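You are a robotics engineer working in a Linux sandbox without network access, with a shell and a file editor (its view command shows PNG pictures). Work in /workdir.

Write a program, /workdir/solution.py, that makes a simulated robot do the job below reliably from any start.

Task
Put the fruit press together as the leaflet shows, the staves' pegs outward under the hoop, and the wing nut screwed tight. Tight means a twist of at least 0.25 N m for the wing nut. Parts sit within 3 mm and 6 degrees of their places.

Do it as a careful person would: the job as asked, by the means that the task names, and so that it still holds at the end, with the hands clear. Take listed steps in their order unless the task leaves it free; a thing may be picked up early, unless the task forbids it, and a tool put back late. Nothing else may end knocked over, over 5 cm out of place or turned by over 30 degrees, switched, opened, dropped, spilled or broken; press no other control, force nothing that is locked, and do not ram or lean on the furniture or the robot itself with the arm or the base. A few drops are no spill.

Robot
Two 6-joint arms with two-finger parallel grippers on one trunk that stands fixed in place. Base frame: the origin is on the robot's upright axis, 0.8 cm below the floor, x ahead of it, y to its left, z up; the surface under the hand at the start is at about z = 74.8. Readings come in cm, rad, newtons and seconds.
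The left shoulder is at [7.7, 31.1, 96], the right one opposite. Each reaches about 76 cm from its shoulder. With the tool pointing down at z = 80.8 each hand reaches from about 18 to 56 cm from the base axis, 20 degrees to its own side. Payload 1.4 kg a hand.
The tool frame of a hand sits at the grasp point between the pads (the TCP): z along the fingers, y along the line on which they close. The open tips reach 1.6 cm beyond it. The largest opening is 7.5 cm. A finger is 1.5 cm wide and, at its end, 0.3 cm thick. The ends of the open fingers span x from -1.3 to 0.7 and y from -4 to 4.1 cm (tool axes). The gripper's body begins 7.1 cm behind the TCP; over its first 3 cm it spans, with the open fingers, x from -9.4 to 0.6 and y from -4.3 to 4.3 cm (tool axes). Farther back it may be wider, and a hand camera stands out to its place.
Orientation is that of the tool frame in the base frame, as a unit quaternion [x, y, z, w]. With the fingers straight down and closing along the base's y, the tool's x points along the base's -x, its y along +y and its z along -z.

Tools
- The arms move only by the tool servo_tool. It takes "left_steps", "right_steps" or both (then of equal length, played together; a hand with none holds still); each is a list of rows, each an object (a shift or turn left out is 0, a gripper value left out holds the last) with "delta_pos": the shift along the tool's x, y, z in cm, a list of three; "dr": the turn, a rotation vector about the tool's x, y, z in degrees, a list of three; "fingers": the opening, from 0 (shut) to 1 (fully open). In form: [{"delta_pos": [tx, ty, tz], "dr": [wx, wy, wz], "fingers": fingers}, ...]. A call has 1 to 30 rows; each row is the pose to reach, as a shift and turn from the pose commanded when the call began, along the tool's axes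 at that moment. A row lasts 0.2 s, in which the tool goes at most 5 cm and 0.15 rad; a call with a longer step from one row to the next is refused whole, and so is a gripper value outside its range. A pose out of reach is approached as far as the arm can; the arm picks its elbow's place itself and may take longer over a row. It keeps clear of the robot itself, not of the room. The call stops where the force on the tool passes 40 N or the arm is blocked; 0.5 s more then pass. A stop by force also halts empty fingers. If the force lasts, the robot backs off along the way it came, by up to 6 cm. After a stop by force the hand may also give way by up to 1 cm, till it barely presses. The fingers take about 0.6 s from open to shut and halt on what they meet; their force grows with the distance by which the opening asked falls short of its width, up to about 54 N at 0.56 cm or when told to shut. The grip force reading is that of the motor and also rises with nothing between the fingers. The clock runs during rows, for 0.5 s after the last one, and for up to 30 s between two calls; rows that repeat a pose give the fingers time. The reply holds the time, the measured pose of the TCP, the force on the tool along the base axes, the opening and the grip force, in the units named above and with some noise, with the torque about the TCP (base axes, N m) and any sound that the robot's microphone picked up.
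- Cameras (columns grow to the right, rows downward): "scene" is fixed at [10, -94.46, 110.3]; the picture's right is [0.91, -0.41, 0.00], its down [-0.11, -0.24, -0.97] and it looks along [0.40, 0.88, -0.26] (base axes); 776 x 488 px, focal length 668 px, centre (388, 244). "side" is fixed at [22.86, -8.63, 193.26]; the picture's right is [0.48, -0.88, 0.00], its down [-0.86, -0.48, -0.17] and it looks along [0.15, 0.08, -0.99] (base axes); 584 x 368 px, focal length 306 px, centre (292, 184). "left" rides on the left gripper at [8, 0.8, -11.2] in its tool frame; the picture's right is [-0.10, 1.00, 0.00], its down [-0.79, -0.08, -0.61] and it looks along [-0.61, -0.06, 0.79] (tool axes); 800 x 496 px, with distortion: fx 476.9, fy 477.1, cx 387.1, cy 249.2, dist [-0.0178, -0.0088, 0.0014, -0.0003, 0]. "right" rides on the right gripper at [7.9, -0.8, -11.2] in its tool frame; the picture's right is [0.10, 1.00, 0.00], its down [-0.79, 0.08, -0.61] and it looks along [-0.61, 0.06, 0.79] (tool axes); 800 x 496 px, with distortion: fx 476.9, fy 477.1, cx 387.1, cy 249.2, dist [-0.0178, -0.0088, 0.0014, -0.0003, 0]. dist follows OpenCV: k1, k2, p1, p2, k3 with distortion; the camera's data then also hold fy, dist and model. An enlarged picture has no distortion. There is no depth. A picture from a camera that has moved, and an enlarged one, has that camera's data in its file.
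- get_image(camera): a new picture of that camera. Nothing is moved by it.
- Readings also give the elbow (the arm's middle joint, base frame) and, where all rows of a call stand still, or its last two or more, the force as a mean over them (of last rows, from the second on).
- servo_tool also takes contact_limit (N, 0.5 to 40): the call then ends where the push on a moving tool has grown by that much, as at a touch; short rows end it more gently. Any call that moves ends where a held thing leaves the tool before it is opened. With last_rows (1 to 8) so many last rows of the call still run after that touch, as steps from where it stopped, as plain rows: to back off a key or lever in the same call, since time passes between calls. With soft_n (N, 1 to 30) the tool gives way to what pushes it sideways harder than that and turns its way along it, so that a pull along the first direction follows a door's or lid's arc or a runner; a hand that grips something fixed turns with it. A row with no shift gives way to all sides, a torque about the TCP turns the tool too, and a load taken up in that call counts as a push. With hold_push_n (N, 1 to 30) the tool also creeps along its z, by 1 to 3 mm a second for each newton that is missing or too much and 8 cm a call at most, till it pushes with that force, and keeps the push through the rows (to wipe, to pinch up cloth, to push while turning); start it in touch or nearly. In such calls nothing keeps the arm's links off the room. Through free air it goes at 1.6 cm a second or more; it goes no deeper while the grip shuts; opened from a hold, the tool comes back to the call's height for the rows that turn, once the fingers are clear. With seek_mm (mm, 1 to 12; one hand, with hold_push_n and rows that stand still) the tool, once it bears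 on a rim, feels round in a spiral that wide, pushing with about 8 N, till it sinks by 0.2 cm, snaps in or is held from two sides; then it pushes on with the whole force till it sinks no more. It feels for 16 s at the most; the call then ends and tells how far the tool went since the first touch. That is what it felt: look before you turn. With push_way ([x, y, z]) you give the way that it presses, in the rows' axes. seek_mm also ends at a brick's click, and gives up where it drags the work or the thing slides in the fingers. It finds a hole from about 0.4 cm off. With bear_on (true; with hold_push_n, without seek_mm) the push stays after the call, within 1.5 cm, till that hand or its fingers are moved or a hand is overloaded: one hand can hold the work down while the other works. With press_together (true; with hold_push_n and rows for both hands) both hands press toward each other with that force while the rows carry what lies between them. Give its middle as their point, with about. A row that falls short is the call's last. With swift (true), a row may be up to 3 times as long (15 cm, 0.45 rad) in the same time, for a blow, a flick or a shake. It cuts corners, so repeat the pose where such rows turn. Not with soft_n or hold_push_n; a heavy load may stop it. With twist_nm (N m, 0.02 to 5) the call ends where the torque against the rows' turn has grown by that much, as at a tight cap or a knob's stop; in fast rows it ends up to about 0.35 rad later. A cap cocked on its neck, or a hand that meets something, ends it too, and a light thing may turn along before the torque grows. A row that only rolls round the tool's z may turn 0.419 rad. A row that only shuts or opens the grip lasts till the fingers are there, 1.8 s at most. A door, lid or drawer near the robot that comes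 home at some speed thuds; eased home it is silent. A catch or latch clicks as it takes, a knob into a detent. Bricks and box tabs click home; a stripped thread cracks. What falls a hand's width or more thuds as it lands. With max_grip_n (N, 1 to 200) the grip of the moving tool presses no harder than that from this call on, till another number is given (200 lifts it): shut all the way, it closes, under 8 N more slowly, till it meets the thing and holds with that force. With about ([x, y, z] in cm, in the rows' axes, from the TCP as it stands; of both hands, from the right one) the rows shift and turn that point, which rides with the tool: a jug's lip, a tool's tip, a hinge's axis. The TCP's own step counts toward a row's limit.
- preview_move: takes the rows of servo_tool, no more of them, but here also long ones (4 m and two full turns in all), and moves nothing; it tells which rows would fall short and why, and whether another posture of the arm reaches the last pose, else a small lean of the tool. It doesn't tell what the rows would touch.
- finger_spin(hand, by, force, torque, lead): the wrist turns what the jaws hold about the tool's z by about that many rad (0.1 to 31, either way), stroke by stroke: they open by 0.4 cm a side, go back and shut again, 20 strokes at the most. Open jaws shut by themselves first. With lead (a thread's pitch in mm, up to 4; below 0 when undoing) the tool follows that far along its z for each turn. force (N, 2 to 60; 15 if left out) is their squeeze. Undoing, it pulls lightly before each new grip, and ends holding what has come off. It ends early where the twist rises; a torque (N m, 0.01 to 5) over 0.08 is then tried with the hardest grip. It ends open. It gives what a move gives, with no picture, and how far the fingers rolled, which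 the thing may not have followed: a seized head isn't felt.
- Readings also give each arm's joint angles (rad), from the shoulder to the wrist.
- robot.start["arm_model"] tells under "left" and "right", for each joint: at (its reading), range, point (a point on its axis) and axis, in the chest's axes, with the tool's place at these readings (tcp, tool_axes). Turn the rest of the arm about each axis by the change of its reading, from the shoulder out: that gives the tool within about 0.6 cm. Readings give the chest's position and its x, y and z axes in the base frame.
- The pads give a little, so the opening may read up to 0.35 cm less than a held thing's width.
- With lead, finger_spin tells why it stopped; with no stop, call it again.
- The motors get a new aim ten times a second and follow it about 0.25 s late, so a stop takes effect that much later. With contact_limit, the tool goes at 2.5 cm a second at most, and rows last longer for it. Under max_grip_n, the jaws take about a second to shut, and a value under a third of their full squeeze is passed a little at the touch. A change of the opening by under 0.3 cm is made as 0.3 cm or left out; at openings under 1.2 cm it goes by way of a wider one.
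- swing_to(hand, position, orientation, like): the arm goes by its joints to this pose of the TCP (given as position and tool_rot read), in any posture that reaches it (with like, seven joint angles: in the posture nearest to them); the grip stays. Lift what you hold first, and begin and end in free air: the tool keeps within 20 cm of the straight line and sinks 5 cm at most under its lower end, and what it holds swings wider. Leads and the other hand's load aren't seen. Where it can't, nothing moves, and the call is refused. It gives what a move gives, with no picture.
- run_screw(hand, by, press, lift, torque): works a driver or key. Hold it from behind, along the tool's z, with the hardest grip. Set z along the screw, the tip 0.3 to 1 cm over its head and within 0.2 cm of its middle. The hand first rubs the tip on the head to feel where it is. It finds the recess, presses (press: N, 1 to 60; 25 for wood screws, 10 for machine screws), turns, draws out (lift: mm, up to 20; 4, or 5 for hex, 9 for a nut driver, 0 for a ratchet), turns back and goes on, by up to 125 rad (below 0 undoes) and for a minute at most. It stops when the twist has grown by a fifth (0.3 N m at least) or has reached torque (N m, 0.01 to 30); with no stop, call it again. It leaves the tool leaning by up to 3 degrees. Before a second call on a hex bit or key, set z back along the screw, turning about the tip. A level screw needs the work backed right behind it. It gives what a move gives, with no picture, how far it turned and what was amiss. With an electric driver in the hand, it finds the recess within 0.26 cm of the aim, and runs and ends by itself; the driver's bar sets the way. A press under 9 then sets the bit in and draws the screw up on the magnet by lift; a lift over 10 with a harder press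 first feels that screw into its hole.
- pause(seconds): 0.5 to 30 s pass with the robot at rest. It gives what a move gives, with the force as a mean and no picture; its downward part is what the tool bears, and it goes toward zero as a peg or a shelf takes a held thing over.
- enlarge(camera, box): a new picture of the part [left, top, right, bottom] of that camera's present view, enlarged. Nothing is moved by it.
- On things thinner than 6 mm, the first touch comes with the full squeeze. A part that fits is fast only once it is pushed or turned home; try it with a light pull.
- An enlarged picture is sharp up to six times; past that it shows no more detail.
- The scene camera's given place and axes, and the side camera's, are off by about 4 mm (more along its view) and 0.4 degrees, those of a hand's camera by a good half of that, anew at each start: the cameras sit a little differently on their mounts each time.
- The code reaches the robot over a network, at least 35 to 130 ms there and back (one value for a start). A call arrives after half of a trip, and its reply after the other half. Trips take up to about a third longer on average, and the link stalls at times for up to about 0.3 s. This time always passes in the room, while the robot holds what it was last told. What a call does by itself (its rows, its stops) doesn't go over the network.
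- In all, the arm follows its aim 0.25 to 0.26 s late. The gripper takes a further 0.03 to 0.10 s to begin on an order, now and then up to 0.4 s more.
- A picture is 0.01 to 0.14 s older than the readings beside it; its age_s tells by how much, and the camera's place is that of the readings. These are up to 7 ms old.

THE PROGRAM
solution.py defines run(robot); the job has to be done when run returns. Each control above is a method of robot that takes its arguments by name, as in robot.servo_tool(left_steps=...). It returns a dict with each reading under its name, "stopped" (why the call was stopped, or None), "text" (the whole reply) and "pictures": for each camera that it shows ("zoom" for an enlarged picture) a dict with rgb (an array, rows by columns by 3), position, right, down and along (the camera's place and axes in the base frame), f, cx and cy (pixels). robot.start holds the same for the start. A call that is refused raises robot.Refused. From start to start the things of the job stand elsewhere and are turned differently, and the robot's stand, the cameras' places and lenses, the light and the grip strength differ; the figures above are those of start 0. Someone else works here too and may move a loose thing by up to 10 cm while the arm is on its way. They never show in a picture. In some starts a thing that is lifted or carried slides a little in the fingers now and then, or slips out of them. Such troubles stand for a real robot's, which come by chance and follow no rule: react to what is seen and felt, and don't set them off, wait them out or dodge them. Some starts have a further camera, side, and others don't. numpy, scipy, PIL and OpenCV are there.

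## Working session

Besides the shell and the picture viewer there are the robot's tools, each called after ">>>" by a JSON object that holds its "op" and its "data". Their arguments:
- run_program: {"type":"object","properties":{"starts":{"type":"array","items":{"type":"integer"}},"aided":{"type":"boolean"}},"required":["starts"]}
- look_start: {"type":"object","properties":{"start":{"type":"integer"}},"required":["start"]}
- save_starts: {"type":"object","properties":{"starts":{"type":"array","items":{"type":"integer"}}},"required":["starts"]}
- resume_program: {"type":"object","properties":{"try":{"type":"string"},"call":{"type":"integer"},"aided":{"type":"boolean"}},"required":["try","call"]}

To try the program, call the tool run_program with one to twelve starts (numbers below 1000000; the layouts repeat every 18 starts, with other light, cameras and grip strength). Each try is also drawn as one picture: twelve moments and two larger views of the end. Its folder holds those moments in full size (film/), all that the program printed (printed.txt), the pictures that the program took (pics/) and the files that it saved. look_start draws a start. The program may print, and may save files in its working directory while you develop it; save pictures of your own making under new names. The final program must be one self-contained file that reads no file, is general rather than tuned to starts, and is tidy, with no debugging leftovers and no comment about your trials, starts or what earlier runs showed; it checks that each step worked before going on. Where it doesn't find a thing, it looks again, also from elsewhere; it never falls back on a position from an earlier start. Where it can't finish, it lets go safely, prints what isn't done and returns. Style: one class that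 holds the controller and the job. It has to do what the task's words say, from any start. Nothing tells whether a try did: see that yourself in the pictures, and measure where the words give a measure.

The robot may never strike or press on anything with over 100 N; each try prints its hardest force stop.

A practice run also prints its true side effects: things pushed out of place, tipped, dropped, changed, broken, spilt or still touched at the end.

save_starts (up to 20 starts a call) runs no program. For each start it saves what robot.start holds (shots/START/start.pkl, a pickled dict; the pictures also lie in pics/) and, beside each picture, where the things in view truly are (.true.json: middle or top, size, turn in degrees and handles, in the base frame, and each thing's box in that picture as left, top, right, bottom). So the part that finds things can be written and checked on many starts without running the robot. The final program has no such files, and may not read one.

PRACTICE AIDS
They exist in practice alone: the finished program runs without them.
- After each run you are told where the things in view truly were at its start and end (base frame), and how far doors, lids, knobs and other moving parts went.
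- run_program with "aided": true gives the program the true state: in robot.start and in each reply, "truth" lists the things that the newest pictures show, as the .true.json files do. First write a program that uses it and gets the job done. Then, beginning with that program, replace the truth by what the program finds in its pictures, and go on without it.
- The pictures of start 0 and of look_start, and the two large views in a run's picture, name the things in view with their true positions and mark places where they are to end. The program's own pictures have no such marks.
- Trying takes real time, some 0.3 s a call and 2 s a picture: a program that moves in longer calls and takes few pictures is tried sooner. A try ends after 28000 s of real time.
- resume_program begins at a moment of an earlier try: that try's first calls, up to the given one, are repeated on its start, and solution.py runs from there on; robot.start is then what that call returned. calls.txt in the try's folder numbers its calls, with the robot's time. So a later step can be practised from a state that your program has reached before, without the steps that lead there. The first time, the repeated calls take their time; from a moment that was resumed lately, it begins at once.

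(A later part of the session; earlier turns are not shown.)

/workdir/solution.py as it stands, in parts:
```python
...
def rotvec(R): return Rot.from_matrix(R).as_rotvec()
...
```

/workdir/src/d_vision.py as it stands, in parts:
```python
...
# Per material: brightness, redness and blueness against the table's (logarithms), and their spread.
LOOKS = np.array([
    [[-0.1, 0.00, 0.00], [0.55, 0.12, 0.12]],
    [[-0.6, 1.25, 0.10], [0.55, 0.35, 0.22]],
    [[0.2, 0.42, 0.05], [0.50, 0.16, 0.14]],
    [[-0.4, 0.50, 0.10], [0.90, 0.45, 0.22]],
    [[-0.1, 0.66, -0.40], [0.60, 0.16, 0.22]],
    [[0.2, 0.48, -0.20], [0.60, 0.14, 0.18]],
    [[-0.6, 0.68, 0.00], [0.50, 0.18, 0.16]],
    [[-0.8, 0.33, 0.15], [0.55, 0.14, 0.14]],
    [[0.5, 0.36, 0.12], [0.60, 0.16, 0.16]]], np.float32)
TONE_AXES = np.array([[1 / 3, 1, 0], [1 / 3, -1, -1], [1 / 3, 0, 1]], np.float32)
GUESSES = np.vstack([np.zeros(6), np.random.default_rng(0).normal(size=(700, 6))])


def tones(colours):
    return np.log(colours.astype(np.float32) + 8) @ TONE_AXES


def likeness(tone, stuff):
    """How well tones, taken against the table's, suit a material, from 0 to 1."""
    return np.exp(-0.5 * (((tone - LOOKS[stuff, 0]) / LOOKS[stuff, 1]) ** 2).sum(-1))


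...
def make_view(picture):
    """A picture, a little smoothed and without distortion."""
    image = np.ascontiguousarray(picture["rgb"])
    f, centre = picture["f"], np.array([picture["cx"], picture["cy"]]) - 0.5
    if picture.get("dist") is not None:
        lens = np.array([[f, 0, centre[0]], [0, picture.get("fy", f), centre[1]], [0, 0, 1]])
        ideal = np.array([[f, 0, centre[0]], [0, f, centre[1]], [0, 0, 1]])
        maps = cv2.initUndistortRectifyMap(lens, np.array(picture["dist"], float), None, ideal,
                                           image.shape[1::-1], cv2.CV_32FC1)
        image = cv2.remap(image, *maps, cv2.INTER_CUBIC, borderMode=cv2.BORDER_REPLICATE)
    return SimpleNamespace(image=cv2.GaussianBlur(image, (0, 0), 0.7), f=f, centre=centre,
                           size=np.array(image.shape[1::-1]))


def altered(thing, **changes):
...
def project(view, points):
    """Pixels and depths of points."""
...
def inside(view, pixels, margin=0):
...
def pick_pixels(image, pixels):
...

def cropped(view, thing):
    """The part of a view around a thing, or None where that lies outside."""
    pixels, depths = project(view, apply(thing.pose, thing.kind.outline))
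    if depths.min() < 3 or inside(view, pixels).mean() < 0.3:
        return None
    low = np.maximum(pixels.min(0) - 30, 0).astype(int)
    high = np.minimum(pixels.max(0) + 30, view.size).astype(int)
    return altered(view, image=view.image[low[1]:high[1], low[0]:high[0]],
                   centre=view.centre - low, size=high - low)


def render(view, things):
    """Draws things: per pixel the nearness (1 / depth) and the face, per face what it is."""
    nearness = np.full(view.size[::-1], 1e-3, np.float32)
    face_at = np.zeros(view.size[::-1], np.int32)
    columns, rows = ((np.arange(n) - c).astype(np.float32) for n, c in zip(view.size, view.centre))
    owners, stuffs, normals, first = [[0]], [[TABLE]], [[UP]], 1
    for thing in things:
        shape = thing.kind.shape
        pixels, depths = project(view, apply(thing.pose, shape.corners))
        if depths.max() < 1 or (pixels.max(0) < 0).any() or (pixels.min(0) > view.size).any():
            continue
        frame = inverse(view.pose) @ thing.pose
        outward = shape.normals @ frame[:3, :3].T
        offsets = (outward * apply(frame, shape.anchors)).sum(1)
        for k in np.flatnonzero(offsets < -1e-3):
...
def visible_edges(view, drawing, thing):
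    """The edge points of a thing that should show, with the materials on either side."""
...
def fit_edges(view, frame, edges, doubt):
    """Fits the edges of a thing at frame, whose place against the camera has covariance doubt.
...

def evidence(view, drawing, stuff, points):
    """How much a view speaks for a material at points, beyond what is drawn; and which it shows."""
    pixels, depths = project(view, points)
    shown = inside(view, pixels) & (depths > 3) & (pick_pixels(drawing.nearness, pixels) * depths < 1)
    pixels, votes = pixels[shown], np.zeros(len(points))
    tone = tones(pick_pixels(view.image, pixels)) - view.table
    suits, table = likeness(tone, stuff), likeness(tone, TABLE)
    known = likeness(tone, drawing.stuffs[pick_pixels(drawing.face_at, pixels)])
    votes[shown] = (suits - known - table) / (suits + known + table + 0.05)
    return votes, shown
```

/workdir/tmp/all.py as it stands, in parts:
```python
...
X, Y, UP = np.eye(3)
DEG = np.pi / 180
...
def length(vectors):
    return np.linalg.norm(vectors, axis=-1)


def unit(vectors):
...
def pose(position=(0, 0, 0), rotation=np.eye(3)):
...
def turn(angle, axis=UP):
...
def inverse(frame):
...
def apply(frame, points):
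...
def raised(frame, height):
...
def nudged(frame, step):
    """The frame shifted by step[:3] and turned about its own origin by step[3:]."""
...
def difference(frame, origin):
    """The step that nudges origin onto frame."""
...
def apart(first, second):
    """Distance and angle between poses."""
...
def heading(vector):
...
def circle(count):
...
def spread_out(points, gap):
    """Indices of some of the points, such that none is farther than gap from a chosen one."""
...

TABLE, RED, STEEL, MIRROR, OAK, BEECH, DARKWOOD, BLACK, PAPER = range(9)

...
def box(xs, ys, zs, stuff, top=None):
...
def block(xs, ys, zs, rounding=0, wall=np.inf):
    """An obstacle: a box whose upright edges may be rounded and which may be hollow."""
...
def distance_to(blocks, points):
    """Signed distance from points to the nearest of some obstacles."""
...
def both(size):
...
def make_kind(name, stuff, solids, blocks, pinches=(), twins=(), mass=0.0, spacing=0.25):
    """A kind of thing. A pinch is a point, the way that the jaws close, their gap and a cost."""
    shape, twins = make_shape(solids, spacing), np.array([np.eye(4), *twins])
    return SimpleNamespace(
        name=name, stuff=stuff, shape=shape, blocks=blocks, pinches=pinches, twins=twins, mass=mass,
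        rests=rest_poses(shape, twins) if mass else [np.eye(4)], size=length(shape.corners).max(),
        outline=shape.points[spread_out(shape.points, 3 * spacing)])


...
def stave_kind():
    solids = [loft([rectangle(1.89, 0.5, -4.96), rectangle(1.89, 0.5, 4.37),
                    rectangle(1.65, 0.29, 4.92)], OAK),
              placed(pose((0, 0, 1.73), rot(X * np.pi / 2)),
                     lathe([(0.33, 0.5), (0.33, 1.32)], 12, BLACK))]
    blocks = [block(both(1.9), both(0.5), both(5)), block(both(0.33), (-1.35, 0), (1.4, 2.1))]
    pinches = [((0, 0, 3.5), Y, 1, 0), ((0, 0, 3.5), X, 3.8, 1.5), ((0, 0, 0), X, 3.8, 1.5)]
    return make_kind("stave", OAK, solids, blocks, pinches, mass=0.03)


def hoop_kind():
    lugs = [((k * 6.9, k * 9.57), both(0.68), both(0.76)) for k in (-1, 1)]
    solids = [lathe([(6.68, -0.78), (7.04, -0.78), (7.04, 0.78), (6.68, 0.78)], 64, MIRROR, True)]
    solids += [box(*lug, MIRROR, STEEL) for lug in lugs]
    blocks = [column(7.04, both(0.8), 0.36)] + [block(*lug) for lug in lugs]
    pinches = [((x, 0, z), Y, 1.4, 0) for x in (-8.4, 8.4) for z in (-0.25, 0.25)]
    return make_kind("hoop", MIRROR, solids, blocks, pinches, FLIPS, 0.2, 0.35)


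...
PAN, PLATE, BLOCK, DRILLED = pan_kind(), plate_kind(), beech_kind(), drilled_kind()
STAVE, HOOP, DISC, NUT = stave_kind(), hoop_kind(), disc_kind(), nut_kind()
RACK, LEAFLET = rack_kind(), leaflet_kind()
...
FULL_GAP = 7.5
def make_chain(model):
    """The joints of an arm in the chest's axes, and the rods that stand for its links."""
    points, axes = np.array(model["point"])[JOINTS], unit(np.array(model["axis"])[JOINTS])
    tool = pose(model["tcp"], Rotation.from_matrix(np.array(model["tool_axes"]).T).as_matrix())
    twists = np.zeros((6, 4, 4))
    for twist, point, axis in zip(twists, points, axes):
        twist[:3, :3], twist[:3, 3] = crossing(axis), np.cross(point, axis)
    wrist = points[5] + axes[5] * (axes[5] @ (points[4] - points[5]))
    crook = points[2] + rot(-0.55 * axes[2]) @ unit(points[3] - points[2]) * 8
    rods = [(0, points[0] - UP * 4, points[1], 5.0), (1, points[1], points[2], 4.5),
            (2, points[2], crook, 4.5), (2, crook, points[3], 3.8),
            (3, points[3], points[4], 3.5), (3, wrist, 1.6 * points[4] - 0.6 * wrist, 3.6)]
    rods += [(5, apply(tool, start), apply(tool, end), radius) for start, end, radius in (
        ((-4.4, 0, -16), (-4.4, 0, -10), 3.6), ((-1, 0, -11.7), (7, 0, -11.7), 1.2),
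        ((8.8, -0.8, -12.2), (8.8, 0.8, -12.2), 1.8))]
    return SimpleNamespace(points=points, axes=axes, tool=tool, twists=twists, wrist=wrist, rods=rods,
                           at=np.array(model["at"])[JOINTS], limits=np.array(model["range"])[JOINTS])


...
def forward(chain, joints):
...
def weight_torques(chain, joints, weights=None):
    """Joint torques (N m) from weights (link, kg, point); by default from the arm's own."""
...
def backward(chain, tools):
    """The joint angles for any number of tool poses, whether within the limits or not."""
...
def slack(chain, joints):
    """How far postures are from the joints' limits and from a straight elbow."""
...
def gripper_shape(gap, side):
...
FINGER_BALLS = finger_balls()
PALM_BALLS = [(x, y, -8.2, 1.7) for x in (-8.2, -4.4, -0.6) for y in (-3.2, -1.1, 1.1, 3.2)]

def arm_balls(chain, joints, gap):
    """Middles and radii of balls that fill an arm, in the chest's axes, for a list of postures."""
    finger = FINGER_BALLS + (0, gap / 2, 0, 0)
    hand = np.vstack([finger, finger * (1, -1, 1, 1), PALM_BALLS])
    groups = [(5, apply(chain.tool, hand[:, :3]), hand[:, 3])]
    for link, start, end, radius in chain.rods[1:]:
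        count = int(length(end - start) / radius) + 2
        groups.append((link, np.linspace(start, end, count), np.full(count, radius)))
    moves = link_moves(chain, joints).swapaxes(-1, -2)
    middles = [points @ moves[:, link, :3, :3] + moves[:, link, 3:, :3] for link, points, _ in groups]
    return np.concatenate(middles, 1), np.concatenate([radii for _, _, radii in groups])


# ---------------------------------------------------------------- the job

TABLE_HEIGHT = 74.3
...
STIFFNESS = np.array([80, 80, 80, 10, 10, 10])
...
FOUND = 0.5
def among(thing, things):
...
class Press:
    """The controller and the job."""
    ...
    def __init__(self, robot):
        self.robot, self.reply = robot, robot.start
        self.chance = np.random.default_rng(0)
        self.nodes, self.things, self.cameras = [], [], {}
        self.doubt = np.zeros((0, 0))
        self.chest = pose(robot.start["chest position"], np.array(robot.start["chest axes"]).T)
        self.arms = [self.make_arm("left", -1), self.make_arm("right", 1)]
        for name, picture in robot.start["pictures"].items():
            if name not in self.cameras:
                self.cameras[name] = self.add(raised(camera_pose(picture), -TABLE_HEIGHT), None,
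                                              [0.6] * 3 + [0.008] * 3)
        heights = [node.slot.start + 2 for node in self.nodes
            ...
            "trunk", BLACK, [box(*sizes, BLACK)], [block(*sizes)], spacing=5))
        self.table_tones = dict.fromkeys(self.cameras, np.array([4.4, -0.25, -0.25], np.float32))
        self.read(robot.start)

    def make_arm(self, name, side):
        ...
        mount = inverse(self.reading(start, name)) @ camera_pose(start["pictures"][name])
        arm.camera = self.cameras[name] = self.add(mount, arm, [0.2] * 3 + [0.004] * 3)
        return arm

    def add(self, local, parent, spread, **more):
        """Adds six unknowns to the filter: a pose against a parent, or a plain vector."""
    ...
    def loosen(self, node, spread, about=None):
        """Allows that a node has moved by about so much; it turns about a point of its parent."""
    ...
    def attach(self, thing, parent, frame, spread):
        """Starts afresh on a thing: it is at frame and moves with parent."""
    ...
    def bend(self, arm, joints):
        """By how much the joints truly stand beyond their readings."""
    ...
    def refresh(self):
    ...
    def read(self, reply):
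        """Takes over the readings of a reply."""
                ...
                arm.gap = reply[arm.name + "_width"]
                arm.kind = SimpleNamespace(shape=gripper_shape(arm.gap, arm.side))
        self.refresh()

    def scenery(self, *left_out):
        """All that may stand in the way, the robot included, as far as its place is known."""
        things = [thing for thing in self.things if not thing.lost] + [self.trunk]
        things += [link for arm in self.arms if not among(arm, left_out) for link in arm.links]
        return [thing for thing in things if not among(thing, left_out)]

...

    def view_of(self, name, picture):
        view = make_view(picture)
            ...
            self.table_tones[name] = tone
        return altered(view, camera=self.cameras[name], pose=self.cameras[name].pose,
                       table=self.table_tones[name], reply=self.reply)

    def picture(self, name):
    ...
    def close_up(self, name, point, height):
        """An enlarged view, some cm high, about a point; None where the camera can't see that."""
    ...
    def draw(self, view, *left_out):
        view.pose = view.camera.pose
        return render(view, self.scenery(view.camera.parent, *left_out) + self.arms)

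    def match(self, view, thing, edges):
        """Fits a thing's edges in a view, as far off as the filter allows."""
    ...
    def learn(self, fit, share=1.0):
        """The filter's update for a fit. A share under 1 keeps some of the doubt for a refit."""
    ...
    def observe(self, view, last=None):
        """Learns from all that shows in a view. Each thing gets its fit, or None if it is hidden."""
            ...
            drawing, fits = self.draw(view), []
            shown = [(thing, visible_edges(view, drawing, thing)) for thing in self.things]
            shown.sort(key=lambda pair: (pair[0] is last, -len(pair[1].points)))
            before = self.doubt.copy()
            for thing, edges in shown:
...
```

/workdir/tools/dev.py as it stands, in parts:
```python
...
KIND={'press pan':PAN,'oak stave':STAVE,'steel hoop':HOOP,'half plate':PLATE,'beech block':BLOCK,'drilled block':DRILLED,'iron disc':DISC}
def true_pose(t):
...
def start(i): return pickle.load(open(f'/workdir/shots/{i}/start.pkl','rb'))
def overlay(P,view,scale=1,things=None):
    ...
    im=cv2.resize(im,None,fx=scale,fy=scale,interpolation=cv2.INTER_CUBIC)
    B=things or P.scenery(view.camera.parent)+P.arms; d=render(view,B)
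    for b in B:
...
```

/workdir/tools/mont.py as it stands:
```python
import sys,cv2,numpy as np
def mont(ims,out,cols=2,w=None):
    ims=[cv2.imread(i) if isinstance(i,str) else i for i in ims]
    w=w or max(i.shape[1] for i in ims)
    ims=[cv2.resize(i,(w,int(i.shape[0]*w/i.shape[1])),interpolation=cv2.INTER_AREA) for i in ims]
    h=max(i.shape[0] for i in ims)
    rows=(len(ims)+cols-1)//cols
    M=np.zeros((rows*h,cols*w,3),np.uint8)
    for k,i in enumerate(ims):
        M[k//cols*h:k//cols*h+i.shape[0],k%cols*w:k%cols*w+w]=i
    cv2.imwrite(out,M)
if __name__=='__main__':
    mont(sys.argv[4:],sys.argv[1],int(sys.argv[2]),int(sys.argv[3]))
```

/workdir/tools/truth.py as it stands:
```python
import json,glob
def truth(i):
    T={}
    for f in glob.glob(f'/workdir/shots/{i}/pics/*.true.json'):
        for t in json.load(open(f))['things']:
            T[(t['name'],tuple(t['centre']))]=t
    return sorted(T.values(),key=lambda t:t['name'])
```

```bash
cd /workdir && cat > tools/ed.py <<'E'
"""tiny edit helper: sub(file, old, new), between(file, start, end, new)"""
import glob
def _f(f): return glob.glob(f'/workdir/src/{f}*.py')[0] if len(f)<3 else f
def sub(f,old,new,n=1):
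    f=_f(f); s=open(f).read(); assert s.count(old)>=1 and (n==0 or s.count(old)==n),(f,s.count(old),old); open(f,'w').write(s.replace(old,new))
def between(f,a,b,new):
    f=_f(f); s=open(f).read(); assert s.count(a)==1,(f,s.count(a),a); i=s.index(a); j=s.index(b,i+1) if b else len(s); open(f,'w').write(s[:i]+new+s[j:])
E
cat > tmp/e.py <<'E'
from ed import *
sub('b','TABLE, RED, STEEL, MIRROR, OAK, BEECH, DARKWOOD, BLACK, PAPER = range(9)','TABLE, RED, STEEL, MIRROR, BAND, PEG, OAK, BEECH, DARKWOOD, BLACK, PAPER = range(11)')
between('d','LOOKS = np.array([','TONE_AXES','''LOOKS = np.array([
    [[-0.20, 0.01, -0.01], [0.55, 0.05, 0.06]],
    [[-0.60, 1.18, 0.08], [0.55, 0.28, 0.08]],
    [[0.35, 0.26, 0.10], [0.55, 0.07, 0.08]],
    [[-0.70, 0.80, 0.11], [0.60, 0.40, 0.11]],
    [[-0.30, 0.18, 0.06], [0.70, 0.08, 0.08]],
    [[-0.85, 0.38, 0.02], [0.50, 0.20, 0.22]],
    [[-0.05, 0.54, -0.26], [0.60, 0.09, 0.11]],
    [[0.40, 0.41, -0.15], [0.65, 0.07, 0.08]],
    [[-0.35, 0.62, 0.02], [0.60, 0.12, 0.07]],
    [[-0.60, 0.25, 0.17], [0.55, 0.06, 0.08]],
    [[0.70, 0.28, 0.12], [0.60, 0.07, 0.08]]], np.float32)
''')
sub('d','return np.log(colours.astype(np.float32) + 8) @ TONE_AXES','colours = colours.astype(np.float32)\n    return (np.log(colours + 14) - 0.3 * np.log(280 - colours)) @ TONE_AXES')
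sub('d','return np.exp(-0.5 * (((tone - LOOKS[stuff, 0]) / LOOKS[stuff, 1]) ** 2).sum(-1))','odd = (tone - LOOKS[stuff, 0]) / LOOKS[stuff, 1]\n    return np.square(np.square(8 / (8 + np.einsum("...i,...i", odd, odd))))')
sub('a','return np.linalg.norm(vectors, axis=-1)','return np.sqrt(np.einsum("...i,...i", vectors, vectors))')
sub('c','(0.33, 1.32)], 12, BLACK)','(0.33, 1.32)], 12, PEG)')
sub('c','64, MIRROR, True)','64, BAND, True)'); sub('c','box(*lug, MIRROR, STEEL)','box(*lug, BAND, STEEL)'); sub('c','"hoop", MIRROR','"hoop", BAND')
sub('c','''    return SimpleNamespace(
        name=name''','''    some = spread_out(shape.points, 3 * spacing)
    return SimpleNamespace(
        name=name''')
sub('c','outline=shape.points[spread_out(shape.points, 3 * spacing)])','outline=shape.points[some], outward=unit(shape.sides[some].sum(1)))')
sub('f','[4.4, -0.25, -0.25]','[2.96, -0.15, -0.23]')
between('d','def cropped(','    for thing in things:','''def cropped(view, thing):
    """The part of a view, and of its drawing, around a thing."""
    pixels = project(view, apply(thing.pose, thing.kind.outline))[0]
    low = np.clip(pixels.min(0) - 30, 0, view.size - 10).astype(int)
    high = np.clip(pixels.max(0) + 30, low + 10, view.size).astype(int)
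    window, drawing = np.s_[low[1]:high[1], low[0]:high[0]], view.drawing
    return altered(view, image=view.image[window], centre=view.centre - low, size=high - low,
                   drawing=altered(drawing, nearness=drawing.nearness[window],
                                   face_at=drawing.face_at[window]))


def blank(view):
    return SimpleNamespace(nearness=np.full(view.size[::-1], 1e-3, np.float32), owners=[0],
                           face_at=np.zeros(view.size[::-1], np.int16), stuffs=[TABLE], normals=[UP])


def render(view, things, under):
    """Adds things to a drawing: per pixel the nearness (1 / depth) and face, per face what it is."""
    nearness, face_at = under.nearness.copy(), under.face_at.copy()
    columns, rows = ((np.arange(n) - c).astype(np.float32) for n, c in zip(view.size, view.centre))
    owners, stuffs, normals, first = [under.owners], [under.stuffs], [under.normals], len(under.owners)
''')
between('d','def evidence(',None,'''def in_sight(view, points):
    """The pixels of points, and which of them nothing in the view's drawing hides."""
    pixels, depths = project(view, points)
    shown = inside(view, pixels) & (depths > 3)
    shown[shown] = pick_pixels(view.drawing.nearness, pixels[shown]) * depths[shown] < 1
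    return pixels, shown


def evidence(view, stuff, pixels):
    """How much pixels speak for a material rather than for the table or what is drawn, -1 to 1."""
    tone = tones(pick_pixels(view.image, pixels)) - view.table
    suits, table = likeness(tone, stuff), likeness(tone, TABLE)
    known = likeness(tone, view.drawing.stuffs[pick_pixels(view.drawing.face_at, pixels)])
    return (suits - np.maximum(known, table)) / (suits + np.maximum(known, table) + 0.05)


# ---------------------------------------------------------------- searching

CELL = 0.6
CORNER, CELLS = np.array([12, -72, 0.3]), np.array([132, 240, 26])


def cell_of(points):
    cells = np.clip(np.rint((points - CORNER) / CELL), 0, CELLS - 1).astype(np.int32)
    return tuple(np.moveaxis(cells, -1, 0))


def volume_of(stuff, views, top):
    """How much the views speak for a material in each cell over the table, up to a height."""
    cells = np.indices(np.minimum(CELLS, (999, 999, int(top / CELL) + 2))).reshape(3, -1).T
    points, votes, counts = CORNER + CELL * cells, np.zeros(len(cells)), np.zeros(len(cells))
    for view in views:
        pixels, shown = in_sight(view, points)
        vote = evidence(view, stuff, pixels[shown])
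        votes[shown] += np.minimum(vote, 2 * vote)
        counts += shown
        open_ = votes > -4.5
        points, votes, counts = points[open_], votes[open_], counts[open_]
    volume = np.full(CELLS, -1, np.float32)
    volume[cell_of(points)] = np.maximum(votes / (counts + 0.5), -1)
    return volume


def guesses_for(kind, volume, stances, count):
    """The poses at which a kind suits a volume best. A stance at height nan may be at any."""
    some = spread_out(kind.outline, kind.size / 3.5 if kind.mass else 2)
    outline, outward, found = kind.outline[some], kind.outward[some], []
    good = np.argwhere(volume > max(volume.max() - 0.8, -0.5))
    good = CORNER + CELL * good[np.argsort(-volume[tuple(good.T)])]
    for stance in stances:
        inner, outer = ((outline + k * outward) @ stance[:3, :3].T for k in (-0.35, 1.0))
        seeds = good - inner[np.abs(inner[:, 2] - 1).argmin()]
        if np.isnan(stance[2, 3]):
            seeds = seeds[:600:2]
        else:
            seeds = seeds[np.abs(seeds[:, 2] - stance[2, 3]) <= CELL / 2][:3000]
            seeds[:, 2] = stance[2, 3]
            inner, outer = (points[np.abs(points[:, 2] + stance[2, 3] - 7) < 8]
                            for points in (inner, outer))
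        scores = volume[cell_of(seeds[:, None] + inner[:8])].mean(1)
        seeds = seeds[np.argsort(-scores)[:60 + len(seeds) // 3]]
        scores = volume[cell_of(seeds[:, None] + inner)].mean(1) \\
            - 0.6 * volume[cell_of(seeds[:, None] + outer)].mean(1)
        for _ in range(min(count, len(seeds))):
            found.append((scores.max(), pose(seeds[scores.argmax()], stance[:3, :3])))
            scores[length(seeds - seeds[scores.argmax()]) < 1.5] = -9
    guesses = []
    for score, frame in sorted(found, key=lambda pair: -pair[0]):
        if score < 0.1 or len(guesses) == count:
            break
        distance, angle = apart(np.reshape(guesses, (-1, 1, 4, 4)), frame @ kind.twins)
        if (distance[:, 0] < 2).sum() < 3 and not ((distance < 2) & (angle < 0.6)).any():
            guesses.append(frame)
    return guesses


def best_views(thing, views, count):
    """The views that show most of a thing."""
    def worth(view):
        share = in_sight(view, apply(thing.pose, thing.kind.outline))[1].mean()
        return (share - 0.15) * min(view.f / apart(view.pose, thing.pose)[0], 12)
    return [view for view in sorted(views, key=worth)[:-count - 1:-1] if worth(view) > 0]


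def try_out(kind, frame, views, spread):
    """Fits a guess to views. Its merit grows with all that the views confirm of it."""
    guess = SimpleNamespace(kind=kind, pose=frame, merit=-1.0, support=0.0)
    wobble = np.diag([0.2] * 3 + [0.005] * 3) ** 2
    for scale in (1, 0.6, 0.3):
        doubt, results = np.diag(spread * scale) ** 2, [(0, 1e-3)]
        for view in (cropped(view, guess) for view in views):
            drawing = render(view, [guess], view.drawing)
            edges = visible_edges(view, drawing, guess)
            if len(edges.points) > 20:
                fit = fit_edges(view, guess.pose, edges, doubt + wobble)
                gain = doubt @ inverse(np.eye(6) + fit.information @ (doubt + wobble))
                guess.pose = nudged(guess.pose, gain @ fit.pull)
                doubt = doubt - gain @ fit.information @ doubt
                covered = np.argwhere(drawing.face_at.T >= len(view.drawing.owners))[::5]
                colour = evidence(view, kind.stuff, covered).mean()
                results.append((fit.support + 0.3 * min(colour - 0.3, 0), fit.weight))
        supports, weights = np.transpose(results)
        guess.support, guess.merit = np.average(supports, weights=weights), (supports - 0.35) @ weights
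        if guess.support < 0.5 - 0.2 * scale:
            break
    return guess


def overlap(thing, other):
    """The share of a thing's outline that lies in another thing."""
    points = apply(inverse(other.pose) @ thing.pose, thing.kind.outline - 0.4 * thing.kind.outward)
    return (distance_to(other.kind.blocks, points) < 0).mean()


''')
sub('f','''        return altered(view, camera=self.cameras[name], pose=self.cameras[name].pose,
                       table=self.table_tones[name], reply=self.reply)''','''        camera = self.cameras[name]
        robot = [altered(body) for body in self.scenery(camera.parent, *self.things) + self.arms]
        return altered(view, camera=camera, pose=camera.pose, robot=robot,
                       table=self.table_tones[name], reply=self.reply)''')
sub('f','+ self.arms)\n\n    def match','+ self.arms, blank(view))\n\n    def match')
sub('/workdir/tools/dev.py','render(view,B)','render(view,B,blank(view))')
E
./py tmp/e.py
cat > src/h_find.py <<'E'
    # ------------------------------------------------------------ finding

    def prepare(self, views, *left_out):
        """Draws into views all that is known, so that a search attends to the rest."""
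        known = [thing for thing in self.things if not thing.lost and not among(thing, left_out)]
        for view in views:
            view.drawing = render(view, view.robot + known, blank(view))

    def search(self, kind, views, stances):
        """Looks in views for the lost things of a kind, in these stances."""
        lost = [thing for thing in self.things if thing.kind is kind and thing.lost]
        if not lost:
            return
        self.prepare(views)
        anyhow = np.isnan(stances[0][2, 3])
        top = 16 if anyhow else max(apply(stance, kind.outline)[:, 2].max() + 1 for stance in stances)
        spread = np.array([0.6] * 3 + [0.15] * 3 if anyhow else
                          [0.7, 0.7, 0.3, 0.02, 0.02, min(0.25, 1.2 / kind.size)])
        guesses = []
        for frame in guesses_for(kind, volume_of(kind.stuff, views, top), stances,
                                 3 * len(lost) + (20 if anyhow else 6)):
            near = [guess.views for guess in guesses if apart(guess.pose, frame)[0] < 3]
            chosen = near[0] if near else best_views(SimpleNamespace(kind=kind, pose=frame), views, 5)
            guesses.append(altered(try_out(kind, frame, chosen, spread), views=chosen))
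        for guess in sorted(guesses, key=lambda guess: -guess.merit):
            self.note("  guess", kind.name, guess.pose[:3, 3].round(1), round(heading(guess.pose[:, 0]) / DEG), guess.pose[2, :3].round(1), round(guess.support, 2), round(guess.merit, 2), level=2)  # DEV
            if lost and guess.support > FOUND and guess.merit > 0.08 \
                    and all(overlap(guess, other) < 0.3 for other in self.scenery(*self.arms)):
                thing = lost.pop()
                self.attach(thing, None, guess.pose, 0.5 * spread)
                thing.lost = False
                self.check_turn(thing, views)

    def check_turn(self, thing, views):
        """Tells which way a stave's peg or the pan's spout points; the views are prepared."""
        count = {STAVE.name: 2, PAN.name: 16}.get(thing.kind.name)
        if count:
            views = best_views(thing, views, 14 // count + 2)
            spread = np.array([0.3, 0.3, 0.2, 0.02, 0.02, 0.15])
            guesses = [try_out(thing.kind, thing.pose @ turn(angle), views, spread)
                       for angle in circle(count)]
            self.note("  turn", thing.kind.name, np.round([guess.merit for guess in guesses], 2), level=2)  # DEV
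            best = max(guesses, key=lambda guess: guess.merit)
            thing.local = thing.local @ turn(heading((inverse(thing.pose) @ best.pose)[:, 0]))
            self.loosen(thing, [0, 0, 0, 0, 0, 0.05])
            self.refresh()

E
cat >> src/d_vision.py <<'E'
def turned_round(rests, size):
    return [turn(angle) @ rest for rest in rests for angle in circle(int(5 * min(size, 18)))]


E
cat > tmp/t.py <<'E'
from dev import *
Press.debug=lambda s,v:None
Press.note=lambda s,*a,level=1:None
ims=[]
for i in list(range(21))+[36,37,54,100,1000,1001,5002,12345,99999,500000,777777]:
    t0=time.time()
    st=start(i); P=Press(SimpleNamespace(start=st)); T=[true_pose(t) for t in truth(i) if t['name']=='press pan'][0]
    pan=P.add(np.eye(4),None,[1]*6,kind=PAN,lost=True); P.things.append(pan); P.refresh()
    v=P.view_of('scene',st['pictures']['scene']); P.search(PAN,[v],turned_round(PAN.rests,5))
    print(i,pan.lost,(difference(raised(pan.pose,TABLE_HEIGHT),T)*[1,1,1,57,57,57]).round(1),round(time.time()-t0,1))
E
./py tmp/t.py
```

```text
0 False [ 0.3  2.1 -1.4  0.9 -0.3  1.5] 1.5
1 False [ 0.4 -0.8  0.3 -0.2  0.2 -0. ] 1.5
2 False [-0.5  0.2 -0.2 -0.2  0.8  0.8] 1.5
3 False [-1.1  1.2  0.2  0.5  0.2 -0.2] 1.5
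4 False [-0.   0.4  0.   0.3 -0.3 -0.4] 1.5
5 False [-0.4  0.4  0.1 -0.4 -0.3  0.6] 1.5
6 False [-1.4 -0.6  1.1  0.   0.5  0.2] 1.6
7 False [-0.1 -1.1  0.5  0.   0.5  0.2] 1.5
8 False [ 0.5  1.3 -0.1  1.6 -0.6 -0.6] 1.6
9 False [-0.5 -1.4 -0.8 -1.1  0.   0.3] 1.5
10 False [-0.1 -0.3  0.9  0.  -0.   0.4] 1.6
11 False [   0.4   -2.5    0.6   -0.6   -1.6 -178.2] 1.5
12 False [-1.5 -0.7  0.1 -0.1  0.5 -0.6] 1.4
13 False [ 0.4  0.6 -0.6  0.2 -0.   0.7] 1.5
14 False [ 1.3 -0.8  0.7 -0.  -0.9 -1.2] 1.5
15 False [-0.2  0.9 -0.5  0.6 -0.4  0.1] 1.5
16 False [ 0.3 -0.2  0.2 -0.4  0.3  0.3] 1.5
17 False [ 1.1 -1.4  0.6 -0.5 -0.   0.3] 1.6
18 False [-0.4  0.8  0.6  0.4 -0.  -0.2] 1.7
19 False [-1.1 -3.5  0.3 -1.5  0.8  0.8] 1.7
20 False [ 0.6  0.6  0.   0.1 -0.1  0.5] 1.7
36 False [ 0.3  1.2 -0.4  0.4 -0.  -0. ] 1.7
37 False [  -2.    -5.3    1.1   -1.4   -1.4 -146.7] 1.6
54 False [-0.2 -1.  -0.8 -0.7  0.2 -0.2] 1.6
100 False [-1.  -0.8  1.  -0.1  1.   1. ] 1.5
1000 False [ 0.2 -0.4  0.1  0.1  0.6  0.7] 1.7
1001 False [-0.5 -0.   0.6  0.5  0.  -0.8] 1.7
5002 False [ 0.4  1.6 -0.3  0.4 -0.5 -0.7] 1.5
12345 False [-1.5 -1.1  0.5 -0.2  0.1 -0.4] 1.5
99999 False [-0.7 -1.6  0.4 -0.3  0.7  0.9] 1.5
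500000 False [ 0.2 -0.5 -0.1  0.3 -0.3 89.6] 1.5
777777 False [ 0.2 -0.3  0.2  0.2  0.2 -0.2] 1.6
```

```bash
cd /workdir && cat > src/g_motion.py <<'E'
    # ------------------------------------------------------------ moving

    def postures(self, arm, tools):
        """The joint readings at which the tool truly has these poses."""
        joints = backward(arm.chain, inverse(arm.base.pose) @ tools)
        return joints - self.bend(arm, joints - arm.offsets.local)

    def tools(self, arm, joints):
        return arm.base.pose @ forward(arm.chain, joints + self.bend(arm, joints))

    def clearance(self, arm, joints, gap, obstacles, carried=None):
        """For each posture, the room around the arm and what it carries (points in tool axes)."""
        middles, radii = arm_balls(arm.chain, joints + self.bend(arm, joints), gap, carried)
        middles = apply(arm.base.pose, middles)
        distances = middles[..., 2].copy()
        low, high = middles.min((0, 1)), middles.max((0, 1))
        for thing in obstacles:
            origin, reach = thing.pose[:3, 3], thing.kind.size + 4
            if length(np.clip(origin, low, high) - origin) < reach + 4:
                near = length(middles - origin) < reach + radii
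                if near.any():
                    distances[near] = np.minimum(distances[near], distance_to(
                        thing.kind.blocks, apply(inverse(thing.pose), middles[near])))
        return (distances - radii).min(1)

    def room(self, arm, joints):
        """The clearance of an arm as it now is, with its load, at these postures."""
        carried = apply(arm.load.local, arm.load.kind.outline) if arm.load else None
        return self.clearance(arm, joints, arm.gap, self.scenery(arm, arm.load), carried)

    def play(self, arm, commands, gap=None, **options):
        """Sends joint commands as rows. Tells whether the arm did them all."""
        for first in range(0, len(commands), 20):
            chunk = commands[first:first + 20]
            rows = [{"delta_pos": step[:3, 3].tolist(), "dr": (rotvec(step[:3, :3]) / DEG).tolist()}
                    for step in inverse(forward(arm.chain, arm.command)) @ forward(arm.chain, chunk)]
            if gap is not None:
                rows[0]["fingers"] = float(np.clip(gap / FULL_GAP, 0, 1))
            self.read(self.robot.servo_tool(**{arm.name + "_steps": rows}, **options))
            arm.command = chunk[-1]
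            self.trace(arm, chunk)  # DEV
            if self.reply["stopped"] or "out of reach" in self.reply["text"]:
                self.note("STOPPED", self.reply["stopped"], self.reply["text"][:400])  # DEV
                arm.command, arm.in_step = arm.joints, False
                return False
        return True

    def sag(self, arm, joints):
        """What the command has to add so that the arm bears its load."""
        if not arm.load:
            return np.zeros_like(joints)
        weight = 5, arm.load.kind.mass, apply(arm.chain.tool, arm.load.local[:3, 3])
        return -weight_torques(arm.chain, joints, [weight]) / STIFFNESS

    def follow(self, arm, path, pace=1.0, rest=2, free=True, **options):
        """Goes through postures, with each joint's command ahead by its friction.

        The friction is learnt from where moves through free air end.
        """
        path = np.vstack([arm.joints, path])
        fine = along(path, np.linspace(0, len(path) - 1, 24 * len(path)))
        sag = self.sag(arm, fine)
        leads = [np.clip(arm.command - arm.joints - sag[0], *arm.friction)]
        for step in np.diff(fine, axis=0):
            leads.append(np.clip(leads[-1] + 15 * step, *arm.friction))
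        commands = np.vstack([arm.command, fine + sag + leads])
        commands = np.clip(commands, *(arm.chain.limits + (0.005, -0.005)).T)
        done = self.play(arm, paced(arm.chain, commands, pace, rest), **options)
        if done and free and rest:
            arm.friction += 0.2 * (leads[-1] == arm.friction) * np.clip(fine[-1] - arm.joints, -0.01, 0.01)
        self.note("   follow", arm.name, ((arm.joints - fine[-1]) * 1000).round(0), (leads[-1] * 1000).round(0), (arm.pose - self.tools(arm, fine[-1]))[:3, 3].round(2), level=3)  # DEV
        return done

    def line(self, arm, *tools):
        """The postures along straight lines from where the tool is through these poses."""
        return self.postures(arm, straight([arm.pose, *tools]))

    def get_in_step(self, arm):
        """After a stop the commanded pose isn't known; a swing in free air sets it anew."""
        if not arm.in_step:
            joints = arm.joints + self.sag(arm, arm.joints)
            target = self.chest @ forward(arm.chain, joints)
            try:
                self.read(self.robot.swing_to(
                    hand=arm.name, position=target[:3, 3].tolist(),
                    orientation=Rotation.from_matrix(target[:3, :3]).as_quat().tolist(),
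                    like=self.reply[arm.name + "_joint angles"]))
            except self.robot.Refused as error:
                self.note("swing refused", error)  # DEV
                return
            arm.command, arm.in_step = joints, not self.reply["stopped"]

    def route(self, arm, goal):
        """A short path to a posture that keeps well clear of everything, or None."""
        ends = np.array([arm.joints, goal])
        low, high = (arm.chain.limits + (0.05, -0.05)).T
        rooms, places = self.room(arm, ends), forward(arm.chain, ends)
        lifts = [backward(arm.chain, np.array([raised(place, h) for h in (0, 4, 8, 13, 20)]))
                 for place in places]
        vias = np.array(list(itertools.product(*lifts)))
        stations = np.concatenate([np.linspace(k, k + 1, n, endpoint=False)
                                   for k, n in enumerate((7, 16, 7))])
        for noise in (None, 0, 0.25, 0.2, 0.12, 0.3, 0.12, 0.06):
            if noise:
                vias = best[1:3] + noise * self.chance.normal(size=(30, 2, 6)) * self.chance.random((30, 2, 1))
                vias[0] = best[1:3]
            paths = np.array([[ends[0], *np.clip(pair, np.maximum(low, (-9, -9, 0.6, -9, 0, -9)), high), goal]
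                              for pair in (vias[:1] if noise is None else vias)])
            joints = np.array([along(path, stations) for path in paths])
            room = self.room(arm, joints.reshape(-1, 6)).reshape(len(paths), -1)
            tools = forward(arm.chain, joints)
            distance, angle = apart(tools[:, :, None], places)
            wanted = np.minimum((0.8 * rooms + 0.15 * (distance + 10 * angle)).min(2), 3)
            lack = np.maximum(wanted - room, 0).max(1)
            choice = np.argmin(row_counts(tools).sum(1) + 15 * lack + 30 * lack ** 2)
            best = paths[choice]
            if lack[choice] < (0.01 if noise is None else 0.3):
                break
        self.note("   route", noise, lack[choice].round(2), room[choice].min().round(2), rooms.round(1), level=3)  # DEV
        return best[1:] if room[choice].min() > min(rooms.min() - 0.3, 0.8) else None

    def travel(self, arm, goal, **options):
        self.get_in_step(arm)
        path = self.route(arm, goal)
        return path is not None and self.follow(arm, path, **options)

    def set_gap(self, arm, gap, rows=3, **options):
        return self.play(arm, np.tile(arm.command, (rows, 1)), gap, **options)

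    def other(self, arm):
        return self.arms[arm is self.arms[0]]

    def viewpoints(self, arm, point, distances):
        """Postures in which the hand's camera sees a point past the fingers, and their costs."""
        aim = turn(0.27, X) @ inverse(arm.camera.local)
        tools = np.array([pose(point) @ turn(azimuth) @ turn(np.pi - slant, X) @ pose(-UP * distance)
                          for azimuth in circle(16) for slant in (0.2, 0.45, 0.7, 0.95)
                          for distance in distances])
        tools = (tools[:, None] @ np.array([turn(roll) for roll in circle(16)])
                 @ turn(-0.54, X) @ aim).reshape(-1, 4, 4)
        joints = self.postures(arm, tools)
        good = (slack(arm.chain, joints) > 0.08) & (tools[:, 2, 3] > 19) & (tools[:, 0, 3] > 24)
        good &= (joints[:, 1] > -0.9) & (joints[:, 2] < 2.5) & (tools[:, 1, 3] * -arm.side < 58)
        return joints[good], 3 * (1 + tools[good, 2, 2])

    def go_to_best(self, arm, joints, costs, **options):
        """Travels to the cheapest of some postures that has room."""
        joints = joints[np.argsort(costs)[:60]]
        return any(self.travel(arm, goal, **options) for goal in joints[self.room(arm, joints) > 3][:3])

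    def park(self, arm, point):
        """Takes an arm aside, with its camera on a point."""
        joints, costs = self.viewpoints(arm, point, (50, 60, 70))
        return self.go_to_best(arm, joints, costs + 10 * np.abs(joints[:, 0] + 0.5))

    def look(self, arm, point, earlier=(), distance=33):
        """A view of a point by a hand's camera, from another posture than the earlier ones."""
        joints, costs = self.viewpoints(arm, point, (distance, distance + 6))
        costs += 0.6 * length(joints - arm.joints)
        for posture in earlier:
            costs += 3 * np.exp(-length(joints - posture) ** 2)
        self.go_to_best(arm, joints, costs, gap=FULL_GAP)
        return self.picture(arm.name)

E
cat > tmp/e.py <<'E'
from ed import *
sub('g','''        aim = turn(0.27, X) @ inverse(arm.camera.local)\n''','')
sub('g','turn(-0.54, X) @ aim','turn(-0.27, X) @ inverse(arm.camera.local)')
between('e','def arm_balls(','    groups =','''def arm_balls(chain, joints, gap, carried):
    """Middles and radii of balls that fill an arm, in the chest's axes, for a list of postures."""
    finger = FINGER_BALLS + (0, gap / 2, 0, 0)
    hand = np.vstack([finger, finger * (1, -1, 1, 1), PALM_BALLS])
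    if carried is not None:
        hand = np.vstack([hand, np.pad(carried, ((0, 0), (0, 1)))])
''')
sub('e','''# ---------------------------------------------------------------- the job
''','''def along(path, stations):
    """Points of a path at fractional indices."""
    return np.stack([np.interp(stations, np.arange(len(path)), track) for track in path.T], -1)


def straight(frames):
    """Poses on straight lines through frames, without the first."""
    poses = []
    for start, end in zip(frames, frames[1:]):
        step = difference(end, start)
        count = int(length(step[:3]) / 1.5 + length(step[3:]) / 0.15) + 1
        poses += [nudged(start, step * (k + 1) / count) for k in range(count)]
    return np.array(poses)


def row_counts(tools):
    """How many rows the tool needs from each pose to the next."""
    distance, angle = apart(tools[..., 1:, :, :], tools[..., :-1, :, :])
    return np.maximum(distance / 4.5, angle / 0.14)


def paced(chain, commands, pace, rest):
    """Rows along commands that speed up to pace, slow down and then rest."""
    gone = np.r_[0, np.cumsum(row_counts(forward(chain, commands)) + 1e-9)]
    speeds = [1]
    while pace * sum(speeds) < gone[-1] or len(speeds) < 2:
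        ramp = np.arange(1, len(speeds) + 2)
        speeds = np.minimum(np.minimum(ramp / 1.5, (ramp[::-1] - 0.5) / 3), 1)
    times = np.r_[np.cumsum(speeds) / sum(speeds), np.ones(rest)] * gone[-1]
    return along(commands, np.interp(times, gone, np.arange(len(gone))))


# ---------------------------------------------------------------- the job
''')
sub('e','''((-4.4, 0, -16), (-4.4, 0, -10), 3.6), ((-1''','''((-4.4, 0, -16), (-4.4, 0, -10), 3.6), ((-1''')
sub('f','''        things += [link for arm in self.arms if not among(arm, left_out) for link in arm.links]''','''        things += [body for arm in self.arms if not among(arm, left_out) for body in [arm] + arm.links]''')
sub('f','''SimpleNamespace(shape=gripper_shape(arm.gap, arm.side))''','''SimpleNamespace(shape=gripper_shape(arm.gap, arm.side), size=15,
                                           blocks=[block((-9.4, 0.7), both(6), (-9, 1.7))])''')
sub('f','''self.scenery(camera.parent, *self.things) + self.arms]''','''self.in_front_of(camera, *self.things)]''')
sub('f','''self.scenery(view.camera.parent, *left_out) + self.arms, blank''','''self.in_front_of(view.camera, *left_out), blank''')
sub('f','''    def view_of(''','''    def in_front_of(self, camera, *left_out):
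        return self.scenery(camera.parent, *left_out) + [camera.parent] * bool(camera.parent)

    def view_of(''')
sub('f','''        self.read(robot.start)
''','''        for kind in [PAN, RACK, LEAFLET, DRILLED, HOOP, DISC, NUT] + [PLATE, BLOCK] * 2 + [STAVE] * 8:
            self.things.append(self.add(np.eye(4), None, np.ones(6), kind=kind, lost=True, fit=None))
        self.pan = self.things[0]
        self.read(robot.start)
''')
sub('f','''            shown = [(thing, visible_edges(view, drawing, thing)) for thing in self.things]
''','''            shown = [(thing, visible_edges(view, drawing, thing))
                     for thing in self.things if not thing.lost]
''')
E
./py tmp/e.py
cat >> src/h_find.py <<'E'
    def find_fingers(self, arm, view):
        """Learns from the fingers' outline how a camera sits on its hand."""
        edges = visible_edges(view, self.draw(view), arm)
        keep = ~edges.own.all(1) & (edges.points[:, 2] > -4.6)
        fit = self.match(view, arm, altered(edges, **{
            key: getattr(edges, key)[keep] for key in ("points", "across", "stuffs", "own")}))
        self.note("  fingers", arm.name, round(fit.support, 2), arm.camera.local[:3, 3].round(2), level=2)  # DEV
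        if fit.support > FOUND:
            self.learn(fit)

    def find_pan(self, view):
        """Finds the pan in a view, however far off it was thought to be."""
        pan = self.pan
        if not pan.lost:
            self.observe(view)
        if pan.lost or (pan.fit and pan.fit.support < 0.55):
            known, pan.lost = not pan.lost, True
            self.search(PAN, [view], turned_round(PAN.rests, 5))
            pan.lost &= not known
            self.loosen(pan, [3, 3, 0, 0, 0, 0.2])
            self.attach(pan, None, pose(pan.pose[:3, 3] * (1, 1, 0)) @ turn(heading(pan.pose[:, 0])),
                        [2.5, 2.5, 0.01, 0.001, 0.001, 0.2])
            self.observe(view)

    def survey(self):
        """Learns the arms' errors on the pan, then finds all other things."""
        pan, start = self.pan, self.robot.start["pictures"]
        for arm in self.arms:
            self.find_fingers(arm, self.view_of(arm.name, start[arm.name]))
        self.find_pan(self.view_of("scene", start["scene"]))
        views = []
        for arm in self.arms[::-1]:
            self.park(self.other(arm), np.array([45, 0, 5]))
            earlier = []
            for k in range(5):
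                view = self.look(arm, apply(pan.pose, UP * 4), earlier)
                earlier.append(arm.joints)
                self.find_fingers(arm, view)
                self.find_pan(view)
                if not views:
                    self.prepare([view], pan)
                    self.check_turn(pan, [view])
                views.append(view)
            for ahead, aside in ((-14, 12), (-12, 30), (-8, 46), (8, 46), (4, 28), (22, 36), (20, 14)):
                point = pan.pose[:3, 3] + (ahead, -arm.side * aside, 2)
                views.append(self.look(arm, point, earlier[-1:]))
                self.observe(views[-1])
        self.park(self.arms[0], pan.pose[:3, 3])
        for name in self.cameras.keys() - {arm.name for arm in self.arms}:
            for aside in (0, -32, 32):
                view = self.close_up(name, pan.pose[:3, 3] + (0, aside, 4), 32)
                if view:
                    self.observe(view)
                    views.append(view)
        self.keep("survey", views)  # DEV
        for kind in (RACK, LEAFLET, STAVE, DRILLED, BLOCK, PLATE, HOOP, DISC, NUT):
            self.search(kind, views, turned_round(kind.rests[:1], kind.size))
        now = self.reply
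        for view in views:
            self.read(view.reply)
            self.observe(view)
        self.read(now)

E
cat > src/z_run.py <<'E'

def run(robot):
    Press(robot).work()
E
cat > tools/devtail.py <<'E'

# ---------------- development hooks
import sys,os,pickle,time,copy
sys.path.insert(0,'/workdir/tools')
np.set_printoptions(precision=3,suppress=True,linewidth=200)
exec(open('/workdir/tools/devfun.py').read())
_log=open('log.txt','a'); _n=[0]; _tr=[]; _T0=time.time()
def _note(s,*a,level=1):
    line='[%d|%d|%d] '%(s.reply['t'],s.robot.n,_n[0])+' '.join(str(x) for x in a)
    print(line,file=_log,flush=True)
    if level==0: print(line)
def _debug(s,v):
    os.makedirs('dbg',exist_ok=True); _n[0]+=1
    cv2.imwrite('dbg/%03d.jpg'%_n[0],overlay(s,v),[cv2.IMWRITE_JPEG_QUALITY,80])
def _trace(s,arm,chunk):
    r=s.reply; h=arm.name
    with open('trace.pkl','ab') as f: pickle.dump(dict(h=h,t=r['t'],chunk=chunk,q=arm.joints,F=r.get(h+'_mean force') or r[h+'_contact_force'],M=r[h+'_moment'],w=r[h+'_width'],g=r[h+'_grasp_force'],load=arm.load.kind.name if arm.load else None),f)
Press.note=_note; Press.debug=_debug; Press.trace=_trace; Press.keep=lambda s,*a:None
class Rec:
    """records all replies so that a run can be replayed offline, or fast-forwarded on resume"""
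    def __init__(s,robot,replay=None,upto=0):
        s.r=robot; s.n=0; s.Refused=robot.Refused if robot else KeyError; s.old=open(replay,'rb') if replay else None; s.upto=upto
        s.f=open('rec.pkl','wb') if robot else None
        s.start=s.load()[2] if replay else robot.start; s.save('start',{},s.start); s.truth=s.start.get('truth')
    def load(s):
        n,k,r=pickle.load(s.old)
        if isinstance(r,dict):
            for p in r.get('pictures',{}).values(): p['rgb']=cv2.imdecode(p['rgb'],1)
        return n,k,r
    def save(s,n,k,r):
        if not s.f: return
        if isinstance(r,dict): r={**r,'pictures':{c:{**p,'rgb':cv2.imencode('.png',np.asarray(p['rgb']))[1]} for c,p in (r.get('pictures') or {}).items()}}
        pickle.dump((n,k,r),s.f); s.f.flush()
    def __getattr__(s,name):
        def f(**k):
            if s.old and s.n<s.upto:
                n,k0,r=s.load(); assert n==name,(s.n,n,name)
            else:
                try: r=getattr(s.r,name)(**k)
                except s.Refused as e: r=str(e)
            s.n+=1; s.save(name,k,r)
            if isinstance(r,str): raise s.Refused(r)
            return r
        return f
def run(robot):
    P=Press(Rec(robot))
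    try: (experiment if 'experiment' in globals() else Press.work)(P)
    finally: P.note('END real',round(time.time()-_T0),'cpu',round(time.process_time()),level=0)
E
python3 - <<'E'
s=open('/workdir/tools/dev.py').read()
i=s.index('KIND=')
open('/workdir/tools/devfun.py','w').write(s[i:]+'''
def compare(P,T):
    """found things against the truth"""
    z=[t for t in T if t['name']=='press pan'][0]; G=true_pose(z)@inverse(P.pan.pose); out=[]
    for t in T:
        c=[b for b in P.things if b.kind is KIND[t['name']] and not b.lost]
        if not c: out.append(t['name']+' MISSING'); continue
        b=min(c,key=lambda b:apart(G@b.pose,true_pose(t))[0]); d,a=apart(G@b.pose@b.kind.twins,true_pose(t))
        out.append('%s %.1f/%d'%(b.kind.name[:2],d[0],a.min()/DEG)+('!!!' if d[0]>1 or a.min()>.3 else ''))
    return ' '.join(out)+' lost:'+str([b.kind.name for b in P.things if b.lost])
''')
open('/workdir/tools/dev.py','w').write(s[:i]+"exec(open('/workdir/tools/devfun.py').read())\n")
E
cat > build <<'E'
#!/usr/bin/env python3
"""build [final | exp/file.py]"""
import sys,glob
s=''.join(open(f).read() for f in sorted(glob.glob('/workdir/src/*.py')))
if sys.argv[1:]==['final']: s=''.join(l for l in s.splitlines(True) if not l.rstrip().endswith('# DEV'))
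else: s+=open('/workdir/tools/devtail.py').read()+''.join(open(f).read() for f in sys.argv[1:])
compile(s,'solution.py','exec'); open('/workdir/solution.py','w').write(s); print(s.count('\n'),'lines')
E
chmod +x build
cat > exp/x1.py <<'E'
def experiment(P):
    from truth import truth
    P.survey()
    P.note(compare(P,truth(int(os.getcwd().split('start')[-1])%18)),level=0)
    for a in P.arms: P.note(a.name,(a.friction*1000).round(0).tolist(),(a.offsets.local/DEG).round(1),level=0)
E
./build exp/x1.py; df -h . | tail -1; cat py
```

```text
1406 lines
/dev/vda        252G  2.0G   80G   3% /
#!/bin/bash
export PYTHONPATH=$PYTHONPATH:/workdir/tools OMP_NUM_THREADS=1 OPENBLAS_NUM_THREADS=1
rm -f /workdir/tmp/a.jpg
exec python3 "$@"
```

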